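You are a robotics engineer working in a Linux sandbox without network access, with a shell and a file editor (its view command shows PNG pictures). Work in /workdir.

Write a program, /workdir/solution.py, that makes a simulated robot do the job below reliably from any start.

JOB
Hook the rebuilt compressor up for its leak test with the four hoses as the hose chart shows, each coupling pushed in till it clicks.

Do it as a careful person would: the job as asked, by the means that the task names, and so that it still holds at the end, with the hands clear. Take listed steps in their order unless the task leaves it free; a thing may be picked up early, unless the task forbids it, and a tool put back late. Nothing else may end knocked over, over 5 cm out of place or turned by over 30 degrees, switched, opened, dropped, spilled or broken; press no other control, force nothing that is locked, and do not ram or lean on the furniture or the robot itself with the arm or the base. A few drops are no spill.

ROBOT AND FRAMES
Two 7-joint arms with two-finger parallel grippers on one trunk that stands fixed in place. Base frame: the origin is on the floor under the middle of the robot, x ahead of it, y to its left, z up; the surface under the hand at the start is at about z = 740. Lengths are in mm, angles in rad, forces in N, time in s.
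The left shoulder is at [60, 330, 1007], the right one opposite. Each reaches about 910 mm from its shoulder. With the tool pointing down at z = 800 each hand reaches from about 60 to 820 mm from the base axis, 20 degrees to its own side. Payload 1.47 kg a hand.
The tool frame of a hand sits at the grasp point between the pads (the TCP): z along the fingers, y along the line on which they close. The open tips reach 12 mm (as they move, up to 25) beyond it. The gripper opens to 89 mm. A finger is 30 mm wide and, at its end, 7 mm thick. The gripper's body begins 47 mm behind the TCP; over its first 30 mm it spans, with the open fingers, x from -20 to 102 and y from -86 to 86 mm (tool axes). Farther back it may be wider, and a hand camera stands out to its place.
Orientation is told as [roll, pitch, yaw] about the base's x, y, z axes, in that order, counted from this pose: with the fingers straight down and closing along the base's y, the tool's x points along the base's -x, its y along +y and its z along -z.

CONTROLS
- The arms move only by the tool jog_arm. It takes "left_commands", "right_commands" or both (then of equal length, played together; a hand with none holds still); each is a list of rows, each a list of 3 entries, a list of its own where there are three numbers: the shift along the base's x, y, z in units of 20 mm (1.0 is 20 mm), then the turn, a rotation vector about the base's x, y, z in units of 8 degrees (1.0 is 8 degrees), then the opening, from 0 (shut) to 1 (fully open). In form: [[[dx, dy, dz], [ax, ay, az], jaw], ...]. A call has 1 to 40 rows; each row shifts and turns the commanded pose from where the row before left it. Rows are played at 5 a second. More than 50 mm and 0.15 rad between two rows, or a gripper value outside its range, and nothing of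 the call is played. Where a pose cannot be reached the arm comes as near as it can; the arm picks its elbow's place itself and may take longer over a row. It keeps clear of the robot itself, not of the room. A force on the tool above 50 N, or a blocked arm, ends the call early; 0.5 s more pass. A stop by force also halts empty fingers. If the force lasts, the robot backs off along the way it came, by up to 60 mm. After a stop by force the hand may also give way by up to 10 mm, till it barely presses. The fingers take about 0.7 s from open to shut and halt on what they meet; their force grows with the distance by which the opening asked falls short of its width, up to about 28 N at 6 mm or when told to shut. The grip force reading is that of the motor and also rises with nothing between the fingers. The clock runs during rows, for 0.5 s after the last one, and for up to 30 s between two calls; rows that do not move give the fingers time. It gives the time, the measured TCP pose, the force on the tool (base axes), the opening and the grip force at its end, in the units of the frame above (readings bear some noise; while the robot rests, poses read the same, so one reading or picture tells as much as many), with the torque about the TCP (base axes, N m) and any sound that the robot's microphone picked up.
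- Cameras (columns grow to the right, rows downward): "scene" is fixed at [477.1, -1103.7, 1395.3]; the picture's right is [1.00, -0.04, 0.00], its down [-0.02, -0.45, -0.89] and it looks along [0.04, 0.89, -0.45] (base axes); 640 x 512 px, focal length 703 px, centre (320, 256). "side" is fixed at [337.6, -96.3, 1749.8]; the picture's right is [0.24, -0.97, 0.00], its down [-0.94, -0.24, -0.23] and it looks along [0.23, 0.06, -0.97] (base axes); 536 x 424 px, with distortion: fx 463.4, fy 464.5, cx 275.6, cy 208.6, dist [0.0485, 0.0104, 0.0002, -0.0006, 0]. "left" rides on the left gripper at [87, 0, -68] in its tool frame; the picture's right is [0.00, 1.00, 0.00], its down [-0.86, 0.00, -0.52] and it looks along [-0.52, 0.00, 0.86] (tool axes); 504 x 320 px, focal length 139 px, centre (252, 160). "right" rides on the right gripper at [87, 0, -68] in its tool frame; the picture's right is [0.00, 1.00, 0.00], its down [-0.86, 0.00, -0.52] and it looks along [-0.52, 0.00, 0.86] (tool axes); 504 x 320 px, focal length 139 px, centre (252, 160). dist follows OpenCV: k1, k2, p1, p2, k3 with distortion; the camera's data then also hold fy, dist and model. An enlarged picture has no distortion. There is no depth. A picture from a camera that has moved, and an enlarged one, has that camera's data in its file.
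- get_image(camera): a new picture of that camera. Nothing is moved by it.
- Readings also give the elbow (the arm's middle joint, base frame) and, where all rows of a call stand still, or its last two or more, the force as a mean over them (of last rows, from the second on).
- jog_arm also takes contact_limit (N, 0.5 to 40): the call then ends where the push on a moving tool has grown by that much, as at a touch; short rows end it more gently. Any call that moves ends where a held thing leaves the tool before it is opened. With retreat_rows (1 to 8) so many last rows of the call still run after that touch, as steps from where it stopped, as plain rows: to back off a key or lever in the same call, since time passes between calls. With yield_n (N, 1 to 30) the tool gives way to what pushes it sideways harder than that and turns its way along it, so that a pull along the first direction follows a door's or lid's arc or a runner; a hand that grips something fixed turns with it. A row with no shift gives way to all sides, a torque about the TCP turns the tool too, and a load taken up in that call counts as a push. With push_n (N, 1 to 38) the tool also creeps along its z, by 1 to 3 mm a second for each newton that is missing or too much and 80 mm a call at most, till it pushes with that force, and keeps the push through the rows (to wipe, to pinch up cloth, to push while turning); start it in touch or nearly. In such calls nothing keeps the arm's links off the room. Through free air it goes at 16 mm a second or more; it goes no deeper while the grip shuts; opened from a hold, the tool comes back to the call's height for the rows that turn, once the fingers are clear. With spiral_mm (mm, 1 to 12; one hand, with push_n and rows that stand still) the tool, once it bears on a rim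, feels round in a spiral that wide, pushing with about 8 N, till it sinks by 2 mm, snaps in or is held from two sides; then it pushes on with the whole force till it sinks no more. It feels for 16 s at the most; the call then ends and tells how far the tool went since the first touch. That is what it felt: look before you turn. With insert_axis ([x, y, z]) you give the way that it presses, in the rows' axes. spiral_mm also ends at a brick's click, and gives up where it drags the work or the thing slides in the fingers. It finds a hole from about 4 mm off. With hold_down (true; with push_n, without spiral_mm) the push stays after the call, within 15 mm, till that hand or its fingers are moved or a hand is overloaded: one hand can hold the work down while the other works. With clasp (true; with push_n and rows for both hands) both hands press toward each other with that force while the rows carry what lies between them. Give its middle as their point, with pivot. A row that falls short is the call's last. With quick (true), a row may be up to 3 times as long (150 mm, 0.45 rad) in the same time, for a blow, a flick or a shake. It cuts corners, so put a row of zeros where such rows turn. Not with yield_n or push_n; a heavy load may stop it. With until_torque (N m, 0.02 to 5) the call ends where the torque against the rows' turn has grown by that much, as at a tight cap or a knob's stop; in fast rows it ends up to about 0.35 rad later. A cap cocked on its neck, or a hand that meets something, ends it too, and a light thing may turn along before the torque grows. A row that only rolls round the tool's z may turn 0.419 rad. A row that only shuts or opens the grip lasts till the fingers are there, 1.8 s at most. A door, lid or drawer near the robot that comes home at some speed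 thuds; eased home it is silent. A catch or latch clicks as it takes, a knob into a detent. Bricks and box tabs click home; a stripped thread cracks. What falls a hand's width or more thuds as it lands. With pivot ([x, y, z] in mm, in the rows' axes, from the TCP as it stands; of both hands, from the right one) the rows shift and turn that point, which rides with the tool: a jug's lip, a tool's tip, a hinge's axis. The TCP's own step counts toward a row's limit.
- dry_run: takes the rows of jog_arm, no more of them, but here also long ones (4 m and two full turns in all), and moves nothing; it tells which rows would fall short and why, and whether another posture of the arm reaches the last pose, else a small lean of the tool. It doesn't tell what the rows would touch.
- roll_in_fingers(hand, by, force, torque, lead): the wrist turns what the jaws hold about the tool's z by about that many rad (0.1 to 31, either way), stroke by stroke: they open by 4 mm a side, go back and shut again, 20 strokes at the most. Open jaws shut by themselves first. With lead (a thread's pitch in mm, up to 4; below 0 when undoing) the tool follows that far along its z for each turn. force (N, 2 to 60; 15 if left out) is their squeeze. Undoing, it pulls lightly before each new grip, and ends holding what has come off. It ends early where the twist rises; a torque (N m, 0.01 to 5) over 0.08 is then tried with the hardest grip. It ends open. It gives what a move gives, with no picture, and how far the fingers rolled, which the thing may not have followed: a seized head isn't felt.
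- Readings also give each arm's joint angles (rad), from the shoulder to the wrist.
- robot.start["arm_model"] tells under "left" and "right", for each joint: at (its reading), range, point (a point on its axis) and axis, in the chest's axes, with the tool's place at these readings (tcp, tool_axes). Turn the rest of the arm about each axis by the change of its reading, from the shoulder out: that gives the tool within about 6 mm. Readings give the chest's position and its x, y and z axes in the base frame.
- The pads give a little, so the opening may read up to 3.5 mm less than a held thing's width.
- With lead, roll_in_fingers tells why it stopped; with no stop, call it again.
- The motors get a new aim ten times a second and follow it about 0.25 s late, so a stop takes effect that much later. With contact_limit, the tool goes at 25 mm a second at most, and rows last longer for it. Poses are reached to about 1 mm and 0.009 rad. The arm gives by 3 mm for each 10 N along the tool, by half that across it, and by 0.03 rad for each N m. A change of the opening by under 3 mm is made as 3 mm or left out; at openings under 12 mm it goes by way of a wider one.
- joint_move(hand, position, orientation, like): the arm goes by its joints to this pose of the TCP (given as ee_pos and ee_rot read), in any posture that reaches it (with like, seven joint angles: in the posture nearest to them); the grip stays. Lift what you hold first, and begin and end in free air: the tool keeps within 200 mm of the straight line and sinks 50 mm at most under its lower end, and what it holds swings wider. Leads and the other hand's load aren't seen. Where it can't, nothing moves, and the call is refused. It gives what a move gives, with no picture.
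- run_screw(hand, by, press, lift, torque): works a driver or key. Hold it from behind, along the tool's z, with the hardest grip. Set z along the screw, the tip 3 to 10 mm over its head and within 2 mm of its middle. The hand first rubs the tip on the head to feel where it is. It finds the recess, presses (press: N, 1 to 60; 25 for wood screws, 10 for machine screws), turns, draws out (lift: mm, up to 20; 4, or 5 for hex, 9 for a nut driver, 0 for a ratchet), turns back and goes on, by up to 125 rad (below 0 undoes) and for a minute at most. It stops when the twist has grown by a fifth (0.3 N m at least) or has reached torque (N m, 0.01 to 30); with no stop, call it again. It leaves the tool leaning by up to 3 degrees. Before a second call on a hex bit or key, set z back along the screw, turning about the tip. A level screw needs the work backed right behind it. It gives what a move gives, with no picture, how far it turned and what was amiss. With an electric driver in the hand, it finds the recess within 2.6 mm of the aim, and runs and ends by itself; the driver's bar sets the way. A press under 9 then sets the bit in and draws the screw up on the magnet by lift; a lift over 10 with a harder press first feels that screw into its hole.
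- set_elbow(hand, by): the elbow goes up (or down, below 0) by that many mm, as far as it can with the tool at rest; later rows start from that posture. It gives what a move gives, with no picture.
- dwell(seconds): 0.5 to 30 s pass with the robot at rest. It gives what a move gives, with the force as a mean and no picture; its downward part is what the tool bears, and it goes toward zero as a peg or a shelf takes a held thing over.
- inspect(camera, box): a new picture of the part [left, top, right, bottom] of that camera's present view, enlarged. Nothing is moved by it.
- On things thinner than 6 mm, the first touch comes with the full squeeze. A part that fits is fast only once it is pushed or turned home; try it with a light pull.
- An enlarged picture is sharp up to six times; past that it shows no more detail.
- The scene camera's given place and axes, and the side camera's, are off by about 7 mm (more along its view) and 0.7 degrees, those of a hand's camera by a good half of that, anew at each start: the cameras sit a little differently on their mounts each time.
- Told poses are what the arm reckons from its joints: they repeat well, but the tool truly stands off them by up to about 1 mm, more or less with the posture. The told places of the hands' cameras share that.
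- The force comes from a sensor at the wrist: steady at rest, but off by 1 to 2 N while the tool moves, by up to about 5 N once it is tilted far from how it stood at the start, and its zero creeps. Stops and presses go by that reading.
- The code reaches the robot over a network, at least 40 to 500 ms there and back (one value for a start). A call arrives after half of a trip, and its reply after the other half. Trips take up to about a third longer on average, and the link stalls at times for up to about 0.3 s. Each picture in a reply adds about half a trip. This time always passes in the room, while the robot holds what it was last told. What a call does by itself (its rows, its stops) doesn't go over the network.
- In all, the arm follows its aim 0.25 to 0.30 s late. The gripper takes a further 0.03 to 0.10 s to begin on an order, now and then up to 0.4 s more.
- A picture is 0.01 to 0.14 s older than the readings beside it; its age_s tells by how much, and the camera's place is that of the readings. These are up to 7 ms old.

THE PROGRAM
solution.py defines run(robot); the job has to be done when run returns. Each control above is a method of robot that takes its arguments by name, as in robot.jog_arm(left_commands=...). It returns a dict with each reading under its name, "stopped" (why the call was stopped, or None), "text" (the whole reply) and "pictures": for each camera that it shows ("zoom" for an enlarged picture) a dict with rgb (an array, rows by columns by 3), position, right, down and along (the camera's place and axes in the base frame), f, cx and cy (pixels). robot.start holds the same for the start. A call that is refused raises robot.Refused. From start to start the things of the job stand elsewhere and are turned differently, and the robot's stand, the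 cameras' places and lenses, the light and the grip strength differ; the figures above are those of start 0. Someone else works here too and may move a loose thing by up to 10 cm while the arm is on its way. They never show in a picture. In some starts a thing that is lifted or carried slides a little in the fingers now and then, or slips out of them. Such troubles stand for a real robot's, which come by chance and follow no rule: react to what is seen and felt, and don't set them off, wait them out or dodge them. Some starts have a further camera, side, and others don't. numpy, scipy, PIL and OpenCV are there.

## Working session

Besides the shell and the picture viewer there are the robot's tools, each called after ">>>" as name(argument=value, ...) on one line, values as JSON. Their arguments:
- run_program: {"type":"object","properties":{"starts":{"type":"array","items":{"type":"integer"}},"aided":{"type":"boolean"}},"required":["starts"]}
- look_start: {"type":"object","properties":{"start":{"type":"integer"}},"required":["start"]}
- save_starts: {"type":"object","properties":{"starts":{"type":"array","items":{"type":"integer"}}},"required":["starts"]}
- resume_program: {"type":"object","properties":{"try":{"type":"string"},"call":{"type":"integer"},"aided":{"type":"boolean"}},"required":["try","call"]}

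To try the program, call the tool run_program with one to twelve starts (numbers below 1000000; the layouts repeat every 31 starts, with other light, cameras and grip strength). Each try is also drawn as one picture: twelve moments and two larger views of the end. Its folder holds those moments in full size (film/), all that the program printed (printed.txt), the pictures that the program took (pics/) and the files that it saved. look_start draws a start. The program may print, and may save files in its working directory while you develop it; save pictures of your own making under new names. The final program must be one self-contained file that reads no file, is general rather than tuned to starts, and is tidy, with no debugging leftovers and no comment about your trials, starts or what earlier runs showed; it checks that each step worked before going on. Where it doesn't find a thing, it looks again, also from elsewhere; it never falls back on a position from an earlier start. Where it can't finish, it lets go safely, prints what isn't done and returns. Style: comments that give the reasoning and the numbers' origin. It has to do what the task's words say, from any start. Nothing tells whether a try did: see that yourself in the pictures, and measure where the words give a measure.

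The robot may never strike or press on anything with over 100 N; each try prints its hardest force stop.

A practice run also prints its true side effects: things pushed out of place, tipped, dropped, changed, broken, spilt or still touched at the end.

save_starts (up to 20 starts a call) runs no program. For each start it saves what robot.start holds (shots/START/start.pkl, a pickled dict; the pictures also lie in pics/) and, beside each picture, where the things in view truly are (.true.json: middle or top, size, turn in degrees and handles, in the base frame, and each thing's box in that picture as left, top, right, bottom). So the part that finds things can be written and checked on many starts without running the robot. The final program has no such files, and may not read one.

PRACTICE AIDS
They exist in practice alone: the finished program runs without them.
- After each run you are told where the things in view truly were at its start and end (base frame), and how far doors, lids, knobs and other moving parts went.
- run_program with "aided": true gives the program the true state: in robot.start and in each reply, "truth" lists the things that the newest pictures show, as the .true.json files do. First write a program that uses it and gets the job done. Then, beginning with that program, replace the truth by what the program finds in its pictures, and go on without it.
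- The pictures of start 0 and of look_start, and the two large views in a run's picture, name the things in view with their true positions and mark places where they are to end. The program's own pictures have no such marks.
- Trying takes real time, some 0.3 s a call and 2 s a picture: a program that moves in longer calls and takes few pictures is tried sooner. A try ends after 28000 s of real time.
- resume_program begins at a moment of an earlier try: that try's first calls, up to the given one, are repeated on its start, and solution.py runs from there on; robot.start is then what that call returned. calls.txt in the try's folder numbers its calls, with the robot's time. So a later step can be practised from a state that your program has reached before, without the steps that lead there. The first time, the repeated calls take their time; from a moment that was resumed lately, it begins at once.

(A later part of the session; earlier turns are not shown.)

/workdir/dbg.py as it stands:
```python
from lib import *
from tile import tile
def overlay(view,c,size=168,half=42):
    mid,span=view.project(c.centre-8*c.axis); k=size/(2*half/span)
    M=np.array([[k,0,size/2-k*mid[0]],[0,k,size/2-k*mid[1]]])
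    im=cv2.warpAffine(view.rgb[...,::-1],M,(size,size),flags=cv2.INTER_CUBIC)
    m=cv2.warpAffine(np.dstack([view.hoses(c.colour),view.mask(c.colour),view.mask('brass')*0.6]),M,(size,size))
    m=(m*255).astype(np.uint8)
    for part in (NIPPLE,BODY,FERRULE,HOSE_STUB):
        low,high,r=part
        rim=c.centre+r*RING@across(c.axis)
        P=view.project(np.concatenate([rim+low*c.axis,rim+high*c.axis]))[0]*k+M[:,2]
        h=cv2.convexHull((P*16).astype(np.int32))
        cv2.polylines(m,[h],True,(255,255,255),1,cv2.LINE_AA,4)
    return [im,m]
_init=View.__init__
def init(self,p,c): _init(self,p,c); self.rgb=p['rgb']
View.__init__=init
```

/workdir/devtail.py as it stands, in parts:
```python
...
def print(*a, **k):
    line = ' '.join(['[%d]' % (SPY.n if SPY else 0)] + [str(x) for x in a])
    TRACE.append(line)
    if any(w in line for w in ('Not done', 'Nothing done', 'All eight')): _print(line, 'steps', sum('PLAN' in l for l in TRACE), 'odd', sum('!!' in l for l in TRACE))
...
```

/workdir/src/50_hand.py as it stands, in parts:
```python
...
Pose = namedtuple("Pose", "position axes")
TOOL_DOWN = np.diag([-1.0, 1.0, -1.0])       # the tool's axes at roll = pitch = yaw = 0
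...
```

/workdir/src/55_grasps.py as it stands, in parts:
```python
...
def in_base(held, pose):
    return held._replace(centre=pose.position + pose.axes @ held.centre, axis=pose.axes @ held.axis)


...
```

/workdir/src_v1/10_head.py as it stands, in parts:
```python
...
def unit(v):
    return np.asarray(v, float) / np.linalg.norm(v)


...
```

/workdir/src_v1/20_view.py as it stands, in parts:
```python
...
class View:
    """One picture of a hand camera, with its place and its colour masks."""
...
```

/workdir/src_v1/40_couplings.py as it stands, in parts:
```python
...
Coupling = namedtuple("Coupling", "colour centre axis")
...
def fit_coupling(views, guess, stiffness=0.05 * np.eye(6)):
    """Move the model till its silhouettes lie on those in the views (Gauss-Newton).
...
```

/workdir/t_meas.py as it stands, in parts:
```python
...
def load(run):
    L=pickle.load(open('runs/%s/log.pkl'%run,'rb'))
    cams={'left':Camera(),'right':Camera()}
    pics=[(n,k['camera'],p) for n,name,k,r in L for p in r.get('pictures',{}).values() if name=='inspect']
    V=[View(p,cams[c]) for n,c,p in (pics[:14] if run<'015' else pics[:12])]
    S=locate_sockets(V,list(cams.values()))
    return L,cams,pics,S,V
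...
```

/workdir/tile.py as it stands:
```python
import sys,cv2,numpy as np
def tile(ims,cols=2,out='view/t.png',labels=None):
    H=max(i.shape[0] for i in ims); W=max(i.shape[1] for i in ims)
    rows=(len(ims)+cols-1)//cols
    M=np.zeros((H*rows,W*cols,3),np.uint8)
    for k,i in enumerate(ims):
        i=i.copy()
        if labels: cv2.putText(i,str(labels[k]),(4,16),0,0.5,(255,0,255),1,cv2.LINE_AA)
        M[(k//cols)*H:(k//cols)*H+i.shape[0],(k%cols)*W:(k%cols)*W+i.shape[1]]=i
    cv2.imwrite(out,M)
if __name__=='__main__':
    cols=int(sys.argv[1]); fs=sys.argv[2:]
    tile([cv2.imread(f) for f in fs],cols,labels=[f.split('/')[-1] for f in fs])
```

```bash
cd /workdir && nproc && free -g && ls runs && cat t_meas.py t_tip.py show.sh pics.py && python3 - <<'E'
import pickle, collections
for r in ['015_start6','015_start7','015_start29']:
    L=pickle.load(open(f'runs/{r}/log.pkl','rb'))
    d=collections.defaultdict(lambda:[0,0,0])
    t=0
    for n,name,k,rep in L:
        c=rep.get('clock',t)
        key=name+('+cl' if 'contact_limit' in k else '')
        d[key][0]+=1; d[key][1]+=rep['real']; d[key][2]+=c-t; t=c
    print(r, {k:(v[0],round(v[1]),round(v[2])) for k,v in d.items()}, round(sum(v[1] for v in d.values())), t)
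E
```

```text
2
               total        used        free      shared  buff/cache   available
Mem:               3           0           3           0           0           3
Swap:              0           0           0
002_start1
004_start0
005_start0
006_start0
007_start0
008_start0
009_start0
010_start29
010_start6
010_start8
011_start0
011_start1
011_start10
011_start14
011_start2
011_start27
011_start29
011_start3
011_start4
011_start6
011_start7
011_start8
012_start0
013_start0
014_start0
014_start1
014_start29
014_start7
015_start29
015_start6
015_start7
from dbg import *
import sys
def load(run):
    L=pickle.load(open('runs/%s/log.pkl'%run,'rb'))
    cams={'left':Camera(),'right':Camera()}
    pics=[(n,k['camera'],p) for n,name,k,r in L for p in r.get('pictures',{}).values() if name=='inspect']
    V=[View(p,cams[c]) for n,c,p in (pics[:14] if run<'015' else pics[:12])]
    S=locate_sockets(V,list(cams.values()))
    return L,cams,pics,S,V
if __name__=='__main__':
    L,cams,pics,S,V=load(sys.argv[1])
    for c in cams: print(c,cams[c].mount[:3],np.degrees(cams[c].mount[3:]))
    print([len(find_holes(v)) for v in V])
    ims=[];lab=[]
    for n,c,p in pics:
        if n in map(int,sys.argv[2:]):
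            v=View(p,cams[c]); im=v.rgb[...,::-1].copy(); m=cv2.cvtColor(np.uint8(v.mask('brass')*255),cv2.COLOR_GRAY2BGR)
            for px,r in find_holes(v): cv2.circle(m,tuple(np.int32(px)),3,(0,0,255),-1)
            for s in S.values(): cv2.drawMarker(m,tuple(np.int32(v.project(s)[0])),(0,255,0),0,8)
            ims+=[im,m]; lab+=[str(n),'']
    tile(ims,2,labels=lab)
from t_meas import *
import json
S0={'INLET':(675,285,844),'N2':(675,170,811),'GAS':(675,75,792),'VAC':(675,25,792),'LOW':(675,-25,792),'HIGH':(675,-75,792),'S':(675,-276,890),'D':(675,-324,890)}
def find_tip(view,gap):
    guess,span=view.project(view.told_position+view.told_axes@((np.array([15,0,24.])-CAMERA_PLACE)@CAMERA_AXES),np.zeros(6))
    g=cv2.GaussianBlur(view.rgb.max(-1).astype(np.float32),(0,0),0.7)
    dark=g<0.45*np.median(g)
    lab,n=ndimage.label(ndimage.binary_opening(dark,iterations=3))
    out=[]
    for s in (-1,1):
        r,c=np.int32(guess+[s*(gap/2+4)/span,12/span])[::-1]
        if not(0<=r<320): return None
        win=lab[r:r+10,max(c-45,0):c+45]; 
        if not win.any(): return None
        l=np.bincount(win[win>0]).argmax()
        m=(lab==l); half=np.arange(504)*s>guess[0]*s
        rows,cols=np.nonzero(m&half); top=rows.min()
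        band=(rows>=top+4)&(rows<top+12)
        out.append((cols[band].mean(),top,cols[band].max()-cols[band].min()))
    return np.array(out),guess
if __name__=='__main__':
  ims=[]
  for run in ('014_start0','014_start1','015_start7','015_start29','015_start6'):
    L,cams,pics,S,V=load(run)
    off=np.round((S['VAC']-S0['VAC'])/50)*50; off[2]=0
    T=[np.array(v)+off for v in S0.values()]
    for h in cams:
        obs=[]
        for n,c,p in pics[:200]:
            if c!=h: continue
            v=View(p,cams[c])
            for px,r in find_holes(v):
                for t in T:
                    q,span=v.project(t)
                    if np.linalg.norm(q-px)*span<4 and 0.8<r*span/5.8<1.25: obs.append((v,px,t,span*v.f))
        sp=np.array([4.]*3+[.007]*3)
        f=lambda x:np.concatenate([(v.project(t,x*sp)[0]-px)*d/v.f/0.5 for v,px,t,d in obs]+[x*0.5])
        res=least_squares(f,np.zeros(6),loss='soft_l1'); m=res.x*sp
        tips=[]
        for n,c,p in pics:
            r=L[n-1][3]
            prev=[x for x in L[:n] if h+'_grip_width' in x[3]][-1][3]
            if c==h and 27<prev[h+'_grip_width']<29 and p['f']>500 and n<700:
                v=View(p,cams[c]); o=find_tip(v,28)
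                if o is not None and o[0][:,2].max()<45 and abs(o[0][0,1]-o[0][1,1])<4:
                    px=np.array([o[0][:,0].mean(),o[0][:,1].mean()])
                    def where(mount):
                        ray=turn(mount[3:])@np.append((px-v.centre)/v.f,1); o_=CAMERA_PLACE+CAMERA_AXES@mount[:3]; d=CAMERA_AXES@ray
                        return (o_+d*(15-o_[0])/d[0])[1:]
                    tips.append(np.r_[where(np.zeros(6)),where(cams[h].mount),where(m),o[0][1,0]-o[0][0,0]])
                    if len(tips)==1:
                        im=v.rgb[...,::-1].copy(); [cv2.drawMarker(im,(int(a),int(b)),(0,0,255),0,8) for a,b,_ in o[0]]; ims.append(im)
        print(run,h,len(obs),'sock',cams[h].mount[:3],np.degrees(cams[h].mount[3:]),'truth',m[:3],np.degrees(m[3:]),'rms %.2f'%np.sqrt(np.mean(res.fun**2)/4))
        if tips: print('     tip(y,z) told/sock/truth',np.median(tips,0),'sd',np.std(tips,0)[:2],len(tips))
  tile(ims[:6],2)
#!/bin/bash
grep -v "^\[[0-9]*\]    \(green\|red\|blue\|yellow\)\|=====\|eased" runs/$1/trace.txt | sed 's/np.float64//g; s/array//g; s/  */ /g' | cut -c1-${2:-230}
import sys,pickle
from tile import tile
L=pickle.load(open('runs/%s/log.pkl'%sys.argv[1],'rb'))
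cols=int(sys.argv[2]); want=[]
for a in sys.argv[3:]:
    if '-' in a: lo,hi=map(int,a.split('-')); want+=range(lo,hi+1)
    else: want.append(int(a))
P=[(n,p['rgb'][...,::-1].copy(),k.get('camera')) for n,name,k,r in L if n in want for p in r.get('pictures',{}).values()]
tile([p[1] for p in P],cols,labels=['%d %s'%(p[0],p[2]) for p in P])
015_start6 {'joint_move': (11, 22, 30), 'jog_arm': (279, 513, 476), 'dwell': (99, 91, 104), 'inspect': (85, 44, 0), 'dry_run': (9, 14, 0), 'jog_arm+cl': (61, 525, 430), 'set_elbow': (4, 12, 5)} 1221 1046.3
015_start7 {'joint_move': (26, 49, 71), 'jog_arm': (1685, 3053, 2462), 'dwell': (377, 390, 398), 'inspect': (267, 137, 0), 'dry_run': (30, 35, 0), 'jog_arm+cl': (264, 2330, 1530), 'set_elbow': (3, 11, 5)} 6004 4466.2
015_start29 {'joint_move': (18, 34, 43), 'jog_arm': (562, 1197, 976), 'dwell': (189, 208, 210), 'inspect': (156, 92, 0), 'dry_run': (20, 18, 0), 'jog_arm+cl': (122, 1149, 785), 'set_elbow': (1, 4, 2)} 2702 2016.6
```

```bash
cd /workdir && df -h . | tail -1 && cat > calls.py <<'E'
import sys,pickle,numpy as np
np.set_printoptions(suppress=True,precision=0,linewidth=200)
L=pickle.load(open('runs/%s/log.pkl'%sys.argv[1],'rb'))
for n,name,k,r in L[int(sys.argv[2])-1:int(sys.argv[3])]:
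    if name in('dry_run',): continue
    hs=[h for h in('left','right') if h+'_commands' in k or k.get('hand')==h or k.get('camera')==h]
    s='%d %s t=%.0f'%(n,name,r.get('clock',0))
    for h in hs:
        if h+'_ee_pos' not in r: continue
        if h+'_commands' in k:
            c=k[h+'_commands']; s+=' rows %d by %s gap %.0f'%(len(c),20*np.sum([x[0] for x in c],0),c[-1][2]*89)
        s+=' %s %s rot %s F %s w %.0f'%(h[0],np.array(r[h+'_ee_pos']),np.degrees(r[h+'_ee_rot']),np.array(r[h+'_ft_force']),r[h+'_grip_width'])
    if name in ('dwell','inspect') and len(sys.argv)<5: continue
    print(s,k.get('contact_limit',''),(r.get('stopped') or '')[:70])
E
python3 calls.py 015_start29 455 500; grep -n '!!' runs/015_start7/trace.txt | cut -c1-200 | head -30
```

```text
/dev/vda        252G  2.6G   79G   4% /
456 jog_arm t=849 rows 3 by [ -1. -12.  77.] gap 89 r [ 430. -421. 1080.] rot [  -0.   10. -180.] F [0. 0. 0.] w 89  
458 jog_arm t=854 rows 11 by [ 66. 215. -31.] gap 22 r [ 496. -207. 1049.] rot [ 16.  32. -99.] F [0. 0. 1.] w 22  
459 jog_arm t=863 rows 6 by [  38.    1. -201.] gap 22 r [ 534. -206.  848.] rot [ 16.  32. -99.] F [1. 0. 1.] w 22 15.0 
462 jog_arm t=870 rows 3 by [106.   3. -32.] gap 22 r [ 639. -202.  815.] rot [ 16.  32. -99.] F [0. 0. 0.] w 22 15.0 
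465 jog_arm t=874 rows 10 by [ 17.  22. -35.] gap 22 r [ 656. -184.  780.] rot [ 17.  32. -98.] F [ 1. -3.  1.] w 22 10 
466 jog_arm t=875 rows 2 by [0. 0. 0.] gap 0 r [ 656. -183.  780.] rot [ 17.  32. -98.] F [-1. -2.  1.] w 17  
467 jog_arm t=891 rows 21 by [  1. 207.  73.] gap 0 r [657.  26. 853.] rot [ -1.  75. 179.] F [-0. -1.  0.] w 4 15.0 
468 set_elbow t=892 r [658.  26. 854.] rot [ -1.  75. 180.] F [ 1. -1.  0.] w 4  
469 jog_arm t=902 rows 15 by [-162.   -0.  197.] gap 0 r [520.  28. 984.] rot [   1.   74. -179.] F [ 8.  4. -6.] w 4 15.0 stopped in row 13 (right hand): the force on the tool changed by as mu
470 jog_arm t=904 rows 8 by [-106.   -0.   66.] gap 0 r [511.  30. 979.] rot [   2.   74. -178.] F [ 9.  5. -7.] w 3 15.0 stopped in row 2 (right hand): the force on the tool changed by as muc
471 jog_arm t=905 rows 9 by [-106.    0.   71.] gap 0 r [506.  31. 976.] rot [   4.   73. -176.] F [12.  5. -8.] w 3 15.0 stopped in row 2 (right hand): the force on the tool changed by as muc
472 jog_arm t=908 rows 12 by [ -76. -451.  104.] gap 89 r [510. -23. 971.] rot [   9.   63. -173.] F [ 13.   8. -10.] w 64  stopped in row 3 (right hand): the force on the tool passed its limit 
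473 joint_move t=910 r [609. -61. 995.] rot [ -18.   43. -175.] F [ 3.  7. -7.] w 63  stopped (right hand): the force on the tool passed its limit at 59 N (
474 jog_arm t=913 rows 9 by [ -75. -321. -104.] gap 89 l [356. 100. 975.] rot [ -0.  33. 180.] F [0. 0. 0.] w 88  
477 jog_arm t=917 rows 6 by [ 75. 210.  27.] gap 89 l [ 430.  309. 1003.] rot [   0.   25. -180.] F [ 0. -0.  0.] w 88  
480 jog_arm t=920 rows 4 by [ -0. 111.  77.] gap 89 l [ 430.  420. 1080.] rot [  0.  10. 180.] F [ 0.  0. -0.] w 88  
481 jog_arm t=921 rows 8 by [-254. -139.  -19.] gap 89 r [568. -80. 964.] rot [  -8.   38. -173.] F [  8.  13. -10.] w 88  stopped in row 3 (right hand): the force on the tool passed its limit 
484 jog_arm t=924 rows 9 by [-137. -330.   37.] gap 89 r [558. -95. 948.] rot [  -4.   35. -172.] F [ 11.  15. -11.] w 88  stopped in row 3 (right hand): the force on the tool passed its limit 
487 jog_arm t=926 rows 10 by [-128. -325.  130.] gap 89 r [554. -99. 945.] rot [  -0.   33. -171.] F [11. 14. -9.] w 89  stopped in row 3 (right hand): the force on the tool passed its limit 
489 jog_arm t=929 rows 14 by [-171.  137.  105.] gap 22 r [515. -49. 957.] rot [ -6.  22. 167.] F [ 14.  14. -11.] w 24  stopped in row 5 (right hand): the force on the tool passed its limit 
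490 jog_arm t=933 rows 11 by [-132.   87.  -81.] gap 22 r [457.  -2. 918.] rot [ -8.   4. 130.] F [13.  8. -6.] w 24 15.0 stopped in row 7 (right hand): the force on the tool changed by as muc
493 jog_arm t=937 rows 5 by [  13.   66. -106.] gap 22 r [457.  22. 878.] rot [ -6.  -2. 118.] F [2. 1. 0.] w 22 15.0 stopped in row 2 (right hand): the held thing left the tool; the comma
496 jog_arm t=944 rows 26 by [  10.   49. -109.] gap 22 r [468.  71. 769.] rot [ -0. -16. 100.] F [0. 0. 0.] w 22 10 
497 jog_arm t=946 rows 2 by [0. 0. 0.] gap 0 r [468.  70. 769.] rot [ -0. -16. 100.] F [0. 0. 0.] w 16  
498 jog_arm t=962 rows 25 by [ 187. -196.   87.] gap 0 r [ 655. -124.  856.] rot [ -0.  75. 180.] F [ 1.  1. -0.] w 16 15.0 
410:[1512]    !! jog_arm ['stopped in row 3 (right hand): the force on the tool passed its limit at 74 N (the readings are from after the']
464:[1812]    !! jog_arm ['stopped in row 3 (right hand): the arm was blocked (hand on something outside); the commanded pose is now the ']
560:[2325]    !! jog_arm ['stopped in row 3 (right hand): the arm was blocked (hand on something outside); the commanded pose is now the ']
564:[2349]    !! jog_arm ['stopped in row 3 (right hand): the arm was blocked (hand on something outside); the commanded pose is now the ']
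```

```bash
cd /workdir && python3 calls.py 015_start7 1495 1516 | cut -c1-220; echo; python3 calls.py 015_start7 1800 1815 | cut -c1-220; python3 - <<'E'
import pickle
V=pickle.load(open('/workdir/runs/011_start0/views.pkl','rb'))
print(type(V), len(V))
x=V[0]
print(type(x), x.keys() if hasattr(x,'keys') else [type(y) for y in x])
E
```

```text
1495 jog_arm t=2606 rows 3 by [  5.   2. -19.] gap 0 r [ 713. -222.  934.] rot [  0.  58. 180.] F [ 0. -0.  0.] w 17 15.0 
1497 jog_arm t=2609 rows 3 by [ 0.  0. -3.] gap 0 r [ 713. -221.  930.] rot [  0.  58. 180.] F [-0. -0.  0.] w 17  
1498 jog_arm t=2610 rows 3 by [-0.  0. -3.] gap 0 r [ 712. -221.  928.] rot [  0.  58. 180.] F [-0. -1.  0.] w 17  
1499 jog_arm t=2611 rows 3 by [-0. -0. -3.] gap 0 r [ 713. -221.  925.] rot [  0.  58. 180.] F [-1. -1.  1.] w 17  
1500 jog_arm t=2612 rows 3 by [-0. -0. -3.] gap 0 r [ 713. -221.  925.] rot [  0.  59. 180.] F [-2. -1.  5.] w 17  
1501 jog_arm t=2613 rows 3 by [-0. -0. -3.] gap 0 r [ 713. -221.  925.] rot [  0.  59. 180.] F [-0. -1.  8.] w 17  
1502 jog_arm t=2614 rows 3 by [-0. -0. -3.] gap 0 r [ 713. -221.  925.] rot [  0.  59. 180.] F [-2. -1. 12.] w 17  
1503 jog_arm t=2616 rows 3 by [-0. -0. -3.] gap 0 r [ 713. -221.  925.] rot [  0.  59. 180.] F [-4. -2. 16.] w 17  
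1504 jog_arm t=2617 rows 3 by [-1. -0. -3.] gap 0 r [ 713. -221.  925.] rot [  0.  60. 180.] F [-6. -2. 20.] w 17  
1505 jog_arm t=2618 rows 3 by [-1. -0. -3.] gap 0 r [ 712. -221.  925.] rot [  0.  60. 180.] F [-4. -2. 22.] w 17  
1506 jog_arm t=2619 rows 3 by [-1. -0. -3.] gap 0 r [ 712. -221.  925.] rot [  0.  60. 180.] F [-6. -2. 26.] w 17  
1507 jog_arm t=2620 rows 3 by [-1. -0. -3.] gap 0 r [ 712. -220.  925.] rot [  0.  61. 180.] F [-6. -1. 30.] w 17  
1508 jog_arm t=2622 rows 3 by [-1. -0. -3.] gap 0 r [ 712. -220.  925.] rot [ -0.  61. 180.] F [-6. -1. 32.] w 17  
1509 jog_arm t=2623 rows 3 by [-1. -0. -3.] gap 0 r [ 712. -220.  924.] rot [  0.  61. 180.] F [-5. -1. 35.] w 17  
1510 jog_arm t=2624 rows 3 by [-1. -0. -3.] gap 0 r [ 713. -221.  923.] rot [ -0.  61. 180.] F [-2. -1. 36.] w 16  
1511 jog_arm t=2625 rows 3 by [-0. -0. -3.] gap 0 r [ 715. -221.  921.] rot [  0.  62. 180.] F [-0. -1. 37.] w 16  
1512 jog_arm t=2627 rows 3 by [-0. -0. -3.] gap 0 r [ 715. -222.  916.] rot [ -0.  62. 179.] F [-1. -0.  2.] w 18  stopped in row 3 (right hand): the force on the tool passed its limit 
1513 jog_arm t=2628 rows 6 by [-7. -1. 37.] gap 0 r [ 708. -224.  952.] rot [   1.   75. -179.] F [-0. -1.  0.] w 18  
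1516 jog_arm t=2631 rows 3 by [ -8.   2. -21.] gap 0 r [ 700. -222.  931.] rot [  -0.   63. -180.] F [-0. -1.  0.] w 17 15.0 

1800 jog_arm t=3088 rows 3 by [-1. -0. -3.] gap 0 r [ 704. -222.  926.] rot [ -1.  59. 180.] F [-5. -1. 17.] w 17  
1801 jog_arm t=3089 rows 3 by [-1. -0. -3.] gap 0 r [ 704. -222.  926.] rot [ -1.  59. 179.] F [-5. -2. 20.] w 17  
1802 jog_arm t=3090 rows 3 by [-1. -0. -3.] gap 0 r [ 704. -222.  926.] rot [ -1.  60. 179.] F [-5. -1. 23.] w 17  
1803 jog_arm t=3092 rows 3 by [-1. -0. -3.] gap 0 r [ 704. -222.  926.] rot [ -1.  60. 179.] F [-5. -1. 26.] w 17  
1804 jog_arm t=3093 rows 3 by [-1. -0. -3.] gap 0 r [ 704. -222.  926.] rot [ -1.  60. 179.] F [-6. -2. 30.] w 17  
1805 jog_arm t=3094 rows 3 by [-1. -0. -3.] gap 0 r [ 703. -222.  925.] rot [ -1.  61. 179.] F [-5. -2. 33.] w 17  
1806 jog_arm t=3095 rows 3 by [-1. -0. -3.] gap 0 r [ 703. -222.  925.] rot [ -1.  61. 179.] F [-5. -1. 36.] w 17  
1807 jog_arm t=3096 rows 3 by [-1. -0. -3.] gap 0 r [ 704. -222.  924.] rot [ -1.  61. 179.] F [-3. -2. 36.] w 17  
1808 jog_arm t=3098 rows 3 by [-0. -0. -3.] gap 0 r [ 704. -222.  922.] rot [ -1.  62. 179.] F [-3. -1. 38.] w 17  
1809 jog_arm t=3099 rows 3 by [-0. -0. -3.] gap 0 r [ 704. -222.  920.] rot [ -1.  62. 179.] F [-2. -1. 38.] w 17  
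1810 jog_arm t=3100 rows 3 by [-0. -0. -3.] gap 0 r [ 704. -222.  917.] rot [ -1.  62. 179.] F [-2. -1. 39.] w 17  
1811 jog_arm t=3101 rows 3 by [-0. -0. -3.] gap 0 r [ 704. -222.  915.] rot [ -1.  62. 179.] F [-3. -1. 41.] w 17  
1812 jog_arm t=3103 rows 3 by [-0. -0. -3.] gap 0 r [ 704. -222.  915.] rot [ -1.  62. 179.] F [-3. -1.  3.] w 17  stopped in row 3 (right hand): the arm was blocked (hand on something 
1813 jog_arm t=3105 rows 6 by [ 3. -1. 37.] gap 0 r [ 708. -223.  951.] rot [ -0.  75. 180.] F [-1. -0. -1.] w 17  
1814 jog_arm t=3109 rows 5 by [-90.  -0.  29.] gap 0 r [ 618. -224.  981.] rot [ -0.  75. 180.] F [-1.  0. -0.] w 17 15.0 
1815 jog_arm t=3121 rows 15 by [-114.  129. -197.] gap 0 r [504. -94. 783.] rot [   0.   56. -165.] F [-1. -0. -0.] w 17 10 
<class 'dict'> 2Traceback (most recent call last):
  File "<stdin>", line 4, in <module>
KeyError: 0
```

```bash
cd /workdir && ./show.sh 015_start6 200 | head -90
```

```text
[40] {'INLET': [674.3, 284.9, 843.6], 'GAS': [675.0, 75.1, 791.5], 'VAC': [675.1, 25.2, 791.2], 'LOW': [675.2, -24.7, 791.3], 'HIGH': [675.2, -74.7, 791.2], 'S': [675.3, -275.7, 889.7], 'D': [675.4, -
[44] {'yellow': ['INLET', 'VAC'], 'green': ['N2', 'GAS'], 'blue': ['LOW', 'S'], 'red': ['HIGH', 'D']}
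[58] loose [('yellow', [503.0, 311.0, 748.0], [0.1, 1.0, -0.0]), ('yellow', [484.0, -223.0, 746.0], [0.0, -1.0, 0.0]), ('green', [543.0, -97.0, 746.0], [-0.1, -1.0, 0.0]), ('green', [600.0, 325.0, 748
[59] PLAN right green GAS Grip 65
[66] pick right (([-0., -0., -1.]), (0.2617993877991494), 28.0) [ 0.55 -0.48 0.1 ] [-0.07 -1. 0.02] [0.07 0.12]
[68] width 16.5 [-0.4 -0.1 3.1] [-1.01 1.56 0.78]
[72] held [-7.02 0. 24.91] [-0.96 -0. 0.26] seen [-6.04 2.27 25.59] [-0.97 -0. 0.23] [0.19] hole [ 0.37 -0.58 0. ]
[89] push 24.4/0 21.2/0 19.7/3 18.5/5 17.8/8 15.6/8 15.5/12 14.9/15 14.6/18 14.3/22 14.3/25 14.2/28 14.1/30 14.2/33 7.5/29 [-0.8 -1.8 29.2] True [ 1.72 1.87 -1.32 1.67 0.96 -0.04 0.94] [ 69.9 -50.1 90
[110] loose [('yellow', [503.0, 311.0, 748.0], [0.1, 1.0, -0.0]), ('yellow', [484.0, -223.0, 746.0], [0.0, -1.0, -0.0]), ('green', [613.0, 364.0, 759.0], [-0.2, 0.7, -0.7]), ('blue', [579.0, -198.0, 7
[111] PLAN left green N2 Grip 4
[118] pick left (([ 0.75, -0.35, -0.56]), (0.2617993877991494), 28.0) [-0.22 -0.06 -1.08] [-0.15 0.71 -0.69] [0.04 0.07]
[120] width 17.2 [ 0.1 0.1 -0.1] [ 0.66 -0.23 0.13]
[124] held [-7.31 0. 19.83] [-0.97 -0. 0.26] seen [-7.55 0.62 19.57] [-0.96 0. 0.27] [0.25] hole [-0.31 -0.52 0. ]
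[137] push 24.4/0 21.6/2 20.8/5 19.6/9 16.4/9 16.3/12 15.8/16 15.4/19 14.9/23 14.8/26 10.4/24 [-0.2 0.4 24.5] True [ 2.62 -1.7 -1.84 2.04 0. -1.52 -1.4 ] [336.3 429.1 956.8]
[157] loose [('yellow', [503.0, 311.0, 748.0], [0.1, 1.0, -0.0]), ('yellow', [484.0, -223.0, 746.0], [0.0, -1.0, -0.0]), ('blue', [579.0, -198.0, 745.0], [-0.1, -1.0, -0.0]), ('red', [428.0, -351.0, 7
[158] PLAN right yellow VAC Grip 70
[165] pick right (([-0. , 0.03, -1. ]), (0.2617993877991494), 28.0) [ 1.59 -0.93 0.83] [ 0.02 -1. -0.01] [0.08 0.08]
[167] width 16.5 [ 1.9 -0.3 1.8] [0.72 0.39 0.76]
[170] held [-6.16 -0. 24.04] [-0.97 0. 0.26] seen [-5.94 2.22 23.73] [-0.99 -0.02 0.15] [0.34] hole [1.62 0.17 0. ]
[182] push 24.2/0 23.4/4 22.5/6 21.8/9 19.0/8 18.6/13 18.2/16 17.7/19 17.4/21 12.9/18 [-4.3 -1.9 18. ] True [ 0.83 0.8 -0.11 1.8 -2.22 0.99 2.77] [ 230. -151. 1172.9]
[201] loose [('yellow', [487.0, 384.0, 751.0], [-0.5, 0.7, -0.4]), ('blue', [579.0, -197.0, 745.0], [-0.1, -1.0, -0.0]), ('red', [428.0, -350.0, 746.0], [-0.1, -1.0, 0.0]), ('red', [545.0, 152.0, 747.
[202] PLAN left yellow INLET Grip 4
[209] pick left (([ 0.24, -0.33, -0.91]), (0.2617993877991494), 28.0) [-0.83 -0.36 1.19] [-0.54 0.74 -0.4 ] [0.09 0.07]
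[211] width 17.2 [0.2 0.2 0. ] [-0.33 0.26 0.22]
[214] held [-6.48 -0. 20.5 ] [-0.97 0. 0.26] seen [-7.11 0.46 19.51] [-0.97 -0. 0.23] [0.35] hole [-0.29 -0.15 0. ]
[225] push 23.7/-0 21.3/2 20.4/5 17.7/6 17.1/9 16.5/11 16.0/15 15.1/19 11.1/17 [-1.1 0.1 17. ] True [-0.55 1.01 0.79 2.28 0.08 -1.36 -0.66] [ 308.1 438.2 1131.1]
[244] loose [('blue', [578.0, -198.0, 745.0], [-0.1, -1.0, -0.0]), ('red', [428.0, -351.0, 746.0], [-0.1, -1.0, 0.0]), ('red', [545.0, 152.0, 748.0], [0.3, 1.0, -0.0])]
[245] PLAN left red HIGH Grip 70
[252] pick left (([-0., -0., -1.]), (0.2617993877991494), 28.0) [-0.52 -0.37 0.47] [0.29 0.96 0. ] [0.06 0.06]
[254] width 16.5 [0.5 0.3 0.7] [0.76 0.28 0.67]
[258] held [-5.76 0. 22.24] [-0.97 -0. 0.26] seen [-6.73 0.42 22.32] [-0.97 -0. 0.24] [0.5] hole [-0.37 -0.23 0. ]
[271] push 23.9/0 21.9/3 21.2/5 20.1/8 17.7/8 17.2/11 16.8/14 16.3/16 15.8/19 15.5/22 11.4/21 [ 0.5 0.9 21.1] True [ 1.7 1.79 -1.28 1.68 0.97 -0.06 0.86] [ 74. 44.1 926.8]
[291] loose [('blue', [579.0, -198.0, 745.0], [-0.1, -1.0, -0.0]), ('red', [417.0, -370.0, 751.0], [-0.6, -0.7, -0.4])]
[292] PLAN right red D Grip 4
[299] pick right (([ 0.26, 0.34, -0.9 ]), (0.2617993877991494), 28.0) [ 1.02 -1.07 0.37] [-0.56 -0.72 -0.41] [0.09 0.09]
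[301] width 16.5 [-0.7 0.2 -0.3] [0.33 0.1 0.5 ]
[304] held [-7.24 -0. 20.67] [-0.97 -0. 0.26] seen [-6.14 2.53 23.45] [-0.96 -0.01 0.28] [0.47] hole [ 3.2 -1.06 0. ]
[311] push 24.6/0 24.5/6 24.5/10 24.5/14 24.5/18 [-4.2 -2.3 18.5] False [ 2.22 -1.04 -1.95 2.38 0.21 -1.21 -0.99] [ 257.1 -510.2 1139.1]
[315] held [-6.14 2.53 23.45] [-0.96 -0.01 0.28] seen [-6.41 2.57 24.57] [-0.95 0. 0.31] [0.5] hole [ 3.13 47.8 0. ]
[322] push 24.4/0 23.9/4 23.9/8 23.9/12 23.9/17 [-4.4 -1.9 17.3] False [ 2.2 -1.02 -1.92 2.38 0.27 -1.18 -1.01] [ 253.1 -510.1 1145. ]
[326] held [-6.41 2.57 24.57] [-0.95 0. 0.31] seen [-6.93 2.82 25.07] [-0.95 -0.01 0.32] [0.5] hole [ 2.97 47.57 0. ]
[334] push 24.3/0 22.9/4 22.9/8 22.9/12 22.9/16 23.0/21 [-4. -1.3 20.7] False [ 2.21 -1.01 -1.92 2.38 0.27 -1.16 -1. ] [ 253.1 -507.8 1147. ]
[339] held [-6.93 2.82 25.07] [-0.95 -0.01 0.32] seen [-7.39 2.61 25.89] [-0.95 -0. 0.32] [0.48] hole [0. 0. 0.]
[347] push 24.7/-0 22.5/2 22.5/7 22.6/12 22.6/16 22.7/18 [-2.4 -0.7 18.2] False [ 2.19 -1.01 -1.91 2.4 0.28 -1.17 -1.01] [ 250. -509.9 1149. ]
[352] held [-7.39 2.61 25.89] [-0.95 -0. 0.32] seen [-7.79 2.61 26.38] [-0.95 -0. 0.31] [0.48] hole [ 3.14 -0.85 0. ]
[360] push 24.8/0 21.9/0 21.9/5 22.0/9 22.0/14 21.9/18 [-3.2 -1. 17.8] False [ 2.2 -1.02 -1.93 2.38 0.26 -1.17 -1. ] [ 253.1 -509.1 1146.1]
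[365] held [-7.79 2.61 26.38] [-0.95 -0. 0.31] seen [-8.21 2.41 26.73] [-0.95 0. 0.33] [0.49] hole [ 3.14 -0.8 0. ]
[384] push 23.2/0 20.9/0 18.0/1 14.5/0 11.9/0 8.4/1 8.4/6 8.4/11 8.4/15 8.5/16 8.5/21 8.4/26 8.6/29 8.3/32 8.2/38 8.0/40 7.8/44 [-3.9 -0.7 44.4] False [ 2.22 -1.07 -1.97 2.4 0.18 -1.24 -1. ] [ 259.7 -
[407] loose [('blue', [579.0, -198.0, 744.0], [-0.1, -1.0, -0.0]), ('red', [420.0, -372.0, 751.0], [-0.6, -0.6, -0.5])]
[408] PLAN right red D Grip 19
[415] pick right (([ 0.56, 0.08, -0.82]), (0.2617993877991494), 28.0) [ 1.49 -0.45 2.9 ] [-0.62 -0.62 -0.47] [0.08 0.07]
[417] width 17.2 [-0.1 -0.1 -0.4] [-0.18 -0.26 -0.16]
[420] held [-6.47 -0. 20.14] [-0.97 0. 0.26] seen [-5.13 2.27 23.04] [-0.97 -0.01 0.25] [0.48] hole [ 2.48 -0.03 0. ]
[432] push 24.0/1 23.6/4 22.7/6 21.6/8 19.0/9 18.5/12 17.8/17 17.4/19 17.0/21 12.6/20 [-1.1 -0.6 20. ] True [-0.4 0.67 0.49 2.38 0.07 -1.2 -0.31] [ 270.1 -392. 1207.9]
[452] loose [('blue', [579.0, -198.0, 745.0], [-0.1, -1.0, -0.0])]
[453] PLAN right blue S Grip 82
[460] pick right (([ 0. , 0.04, -1. ]), (0.2617993877991494), 28.0) [ 1.01 -0.88 1.38] [-0.14 -0.99 0.03] [0.07 0.1 ]
[462] width 16.5 [ 0.1 -0.2 1.5] [0.86 0.13 0.73]
[465] held [-5.9 -0. 25.11] [-0.97 -0. 0.25] seen [-4.97 2.01 25.77] [-0.97 -0.01 0.25] [0.32] hole [1.72 0.53 0. ]
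[479] push 24.0/-0 21.9/-0 19.8/2 18.9/6 16.1/6 15.7/10 15.2/13 15.2/17 14.8/21 14.5/24 14.4/28 9.6/26 [-2.8 0.9 25.9] True [-2.26 -0.84 2.31 2.39 0.09 -1.15 0.59] [ 244.1 -169.2 1176.2]
[499] loose [('blue', [628.0, -9.0, 762.0], [-0.2, 0.3, -0.9])]
[500] PLAN right blue LOW Grip 12
[507] pick right (([ 0.95, -0.19, -0.24]), (0.2617993877991494), 28.0) [-1.37 -0.44 -0.31] [-0.21 0.24 -0.95] [0.13 0.12]
[509] width 17.5 [-1.1 0. -1.7] [ 0.04 -0.01 -0.18]
[513] held [-6.63 0. 20.13] [-0.97 0. 0.26] seen [-5.64 2.37 20.42] [-0.97 0. 0.24] [0.38] hole [ 0.45 -0.96 0. ]
[528] push 24.3/0 21.7/2 20.4/5 19.3/7 17.1/8 16.8/11 16.3/15 16.0/17 15.6/21 15.4/23 15.3/27 15.4/30 9.6/27 [ 2.3 -0.2 27.3] True [-1.45 -1.84 1.71 2.02 -0.26 -0.39 2.09] [ 76. -44.8 922.9]
[548] seated? INLET [-0.21 0.41 -1.8 ] [0.17]
[548] seated? VAC [-0.23 0.62 -1.65] [0.34 0.4 ]
[548] seated? N2 [-0.83 0.88 -0.92] [0.05 0.05]
[548] seated? GAS [-0.15 -0.18 -0.81] [0.17 0.17 0.16]
[548] seated? LOW [-0.54 0.3 -1.21] [0.23 0.29]
[548] seated? S [-0.24 0.07 -1.87] [0.03]
[548] seated? HIGH [ 0.24 -0.03 -1.78] [0.2 0.26 0.21]
[548] seated? D [-0.4 0.05 -2.27] [0.04]
[548] All eight couplings have clicked in.
```

```bash
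cd /workdir && cat tile.py dbg.py lib.py | head -80; python3 pics.py 015_start6 3 72 124 170 214 258 304 420 465 513
```

```text
import sys,cv2,numpy as np
def tile(ims,cols=2,out='view/t.png',labels=None):
    H=max(i.shape[0] for i in ims); W=max(i.shape[1] for i in ims)
    rows=(len(ims)+cols-1)//cols
    M=np.zeros((H*rows,W*cols,3),np.uint8)
    for k,i in enumerate(ims):
        i=i.copy()
        if labels: cv2.putText(i,str(labels[k]),(4,16),0,0.5,(255,0,255),1,cv2.LINE_AA)
        M[(k//cols)*H:(k//cols)*H+i.shape[0],(k%cols)*W:(k%cols)*W+i.shape[1]]=i
    cv2.imwrite(out,M)
if __name__=='__main__':
    cols=int(sys.argv[1]); fs=sys.argv[2:]
    tile([cv2.imread(f) for f in fs],cols,labels=[f.split('/')[-1] for f in fs])
from lib import *
from tile import tile
def overlay(view,c,size=168,half=42):
    mid,span=view.project(c.centre-8*c.axis); k=size/(2*half/span)
    M=np.array([[k,0,size/2-k*mid[0]],[0,k,size/2-k*mid[1]]])
    im=cv2.warpAffine(view.rgb[...,::-1],M,(size,size),flags=cv2.INTER_CUBIC)
    m=cv2.warpAffine(np.dstack([view.hoses(c.colour),view.mask(c.colour),view.mask('brass')*0.6]),M,(size,size))
    m=(m*255).astype(np.uint8)
    for part in (NIPPLE,BODY,FERRULE,HOSE_STUB):
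        low,high,r=part
        rim=c.centre+r*RING@across(c.axis)
        P=view.project(np.concatenate([rim+low*c.axis,rim+high*c.axis]))[0]*k+M[:,2]
        h=cv2.convexHull((P*16).astype(np.int32))
        cv2.polylines(m,[h],True,(255,255,255),1,cv2.LINE_AA,4)
    return [im,m]
_init=View.__init__
def init(self,p,c): _init(self,p,c); self.rgb=p['rgb']
View.__init__=init
import glob
exec(''.join(open(f).read() for f in sorted(glob.glob('/workdir/src/[0-9]*.py'))))
import pickle,time
np.set_printoptions(suppress=True,precision=2,linewidth=170)
```

View /workdir/view/t.png

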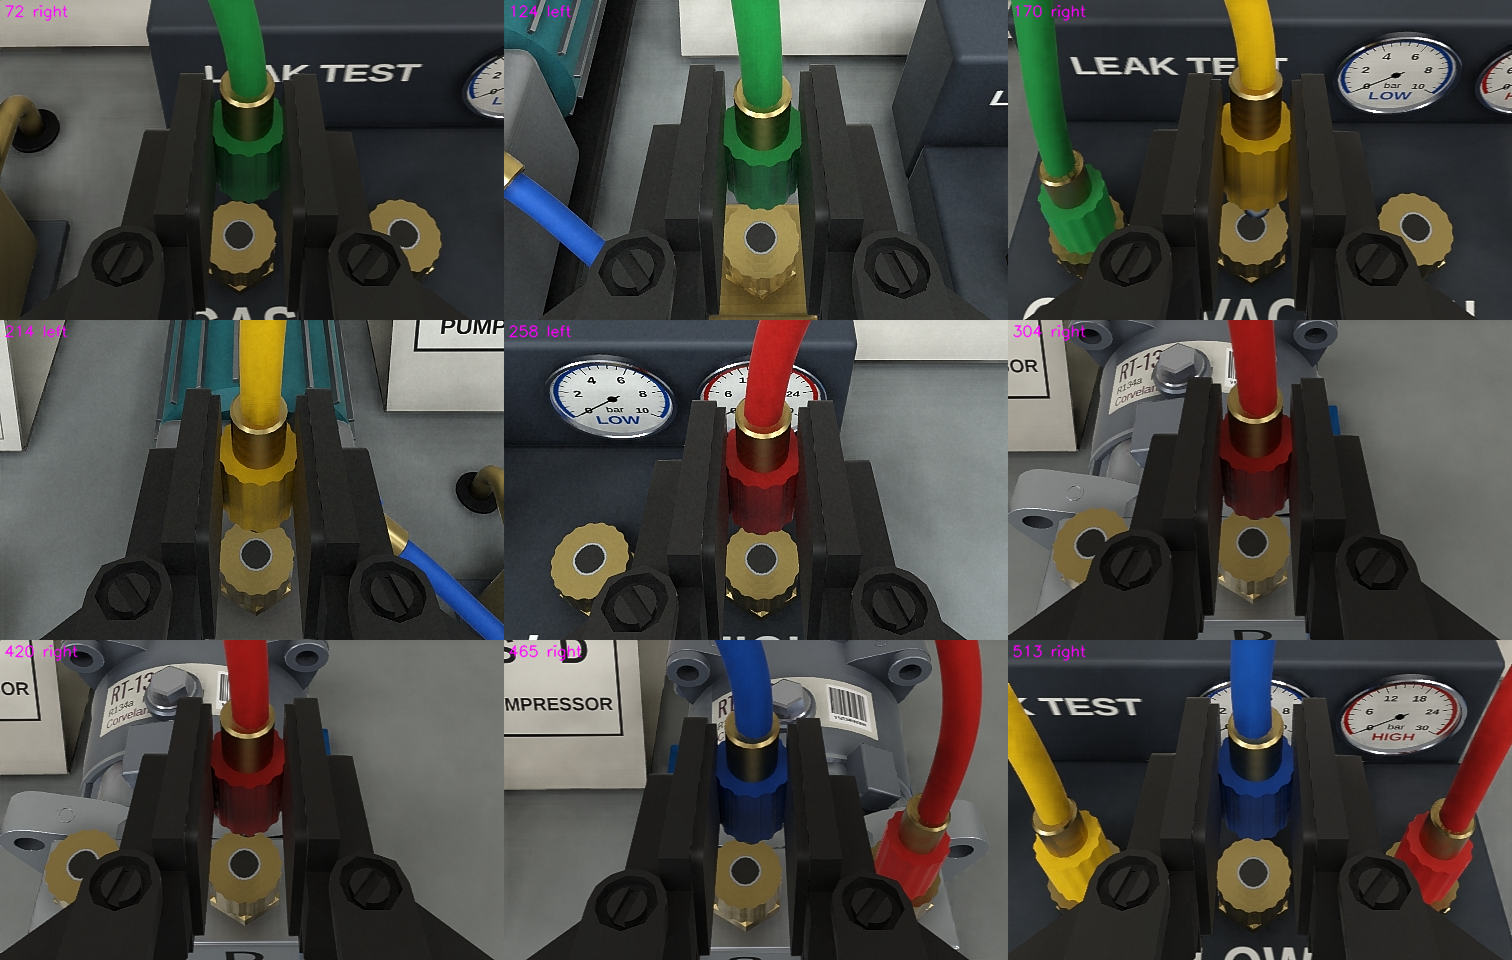

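```bash
cd /workdir && cat > t_held.py <<'E'
from t_meas import *
def poses(L,n,h):
    r=[x for x in L[:n] if h+'_ee_pos' in x[3]][-1][3]
    return Pose(np.array(r[h+'_ee_pos']),Rotation.from_euler('xyz',r[h+'_ee_rot']).as_matrix()@TOOL_DOWN)
if __name__=='__main__':
    L,cams,pics,S,V=load('015_start6')
    ims=[]
    for n,col in ((72,'green'),(170,'yellow'),(258,'red'),(304,'red'),(465,'blue'),(214,'yellow')):
        _,h,p=[x for x in pics if x[0]==n][0]
        v=View(p,cams[h]); P=poses(L,n,h)
        g=in_base(Coupling(col,np.array([-6.5,0,22.]),unit([-.97,0,.26])),P)
        c,d=fit_coupling([v],g,np.eye(6))
        ims+=overlay(v,c,size=330,half=30)
    tile(ims,4)
E
python3 t_held.py
```

```text
(no output)
```

View /workdir/view/t.png

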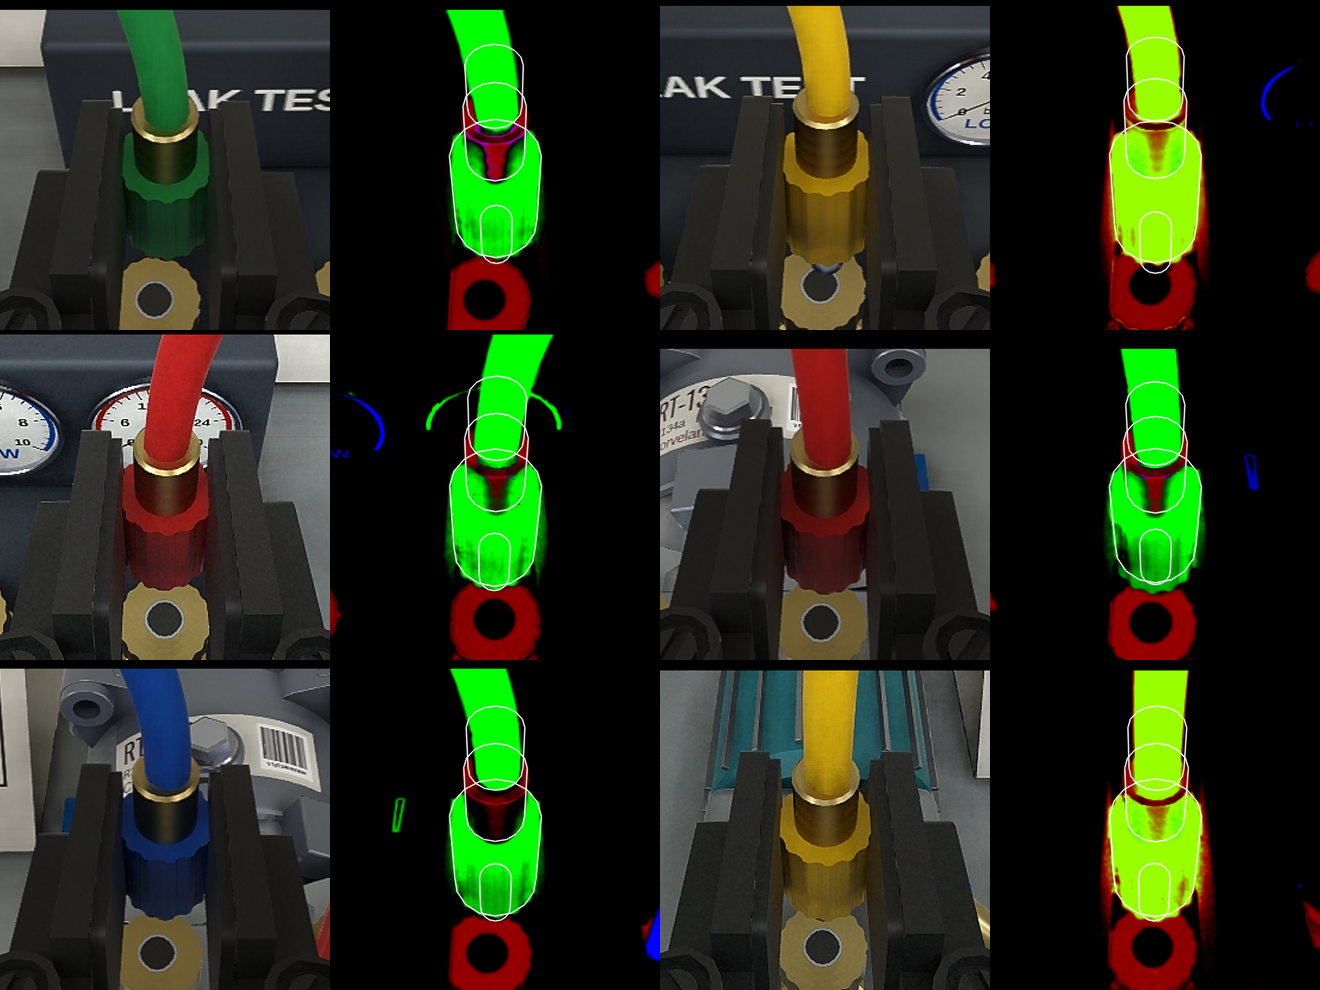

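```bash
cd /workdir && cat > t_held2.py <<'E'
import re,pickle,sys,cv2,numpy as np
from tile import tile
ims=[];lab=[]
for run in sys.argv[1:]:
    L=pickle.load(open('runs/%s/log.pkl'%run,'rb'))
    first=False
    for line in open('runs/%s/trace.txt'%run):
        if 'PLAN' in line: first=True; sock=line.split()[4]
        if ' held [' in line and first:
            first=False
            n=int(line[1:line.index(']')]); p=L[n-1][3]['pictures']['zoom']
            ims.append(p['rgb'][20:300,177:327,::-1].copy()); lab.append('%s %d %s'%(run[9:],n,sock))
print(len(ims)); tile(ims[:40],10,labels=lab)
E
python3 t_held2.py 015_start29 015_start7
```

```text
36
```

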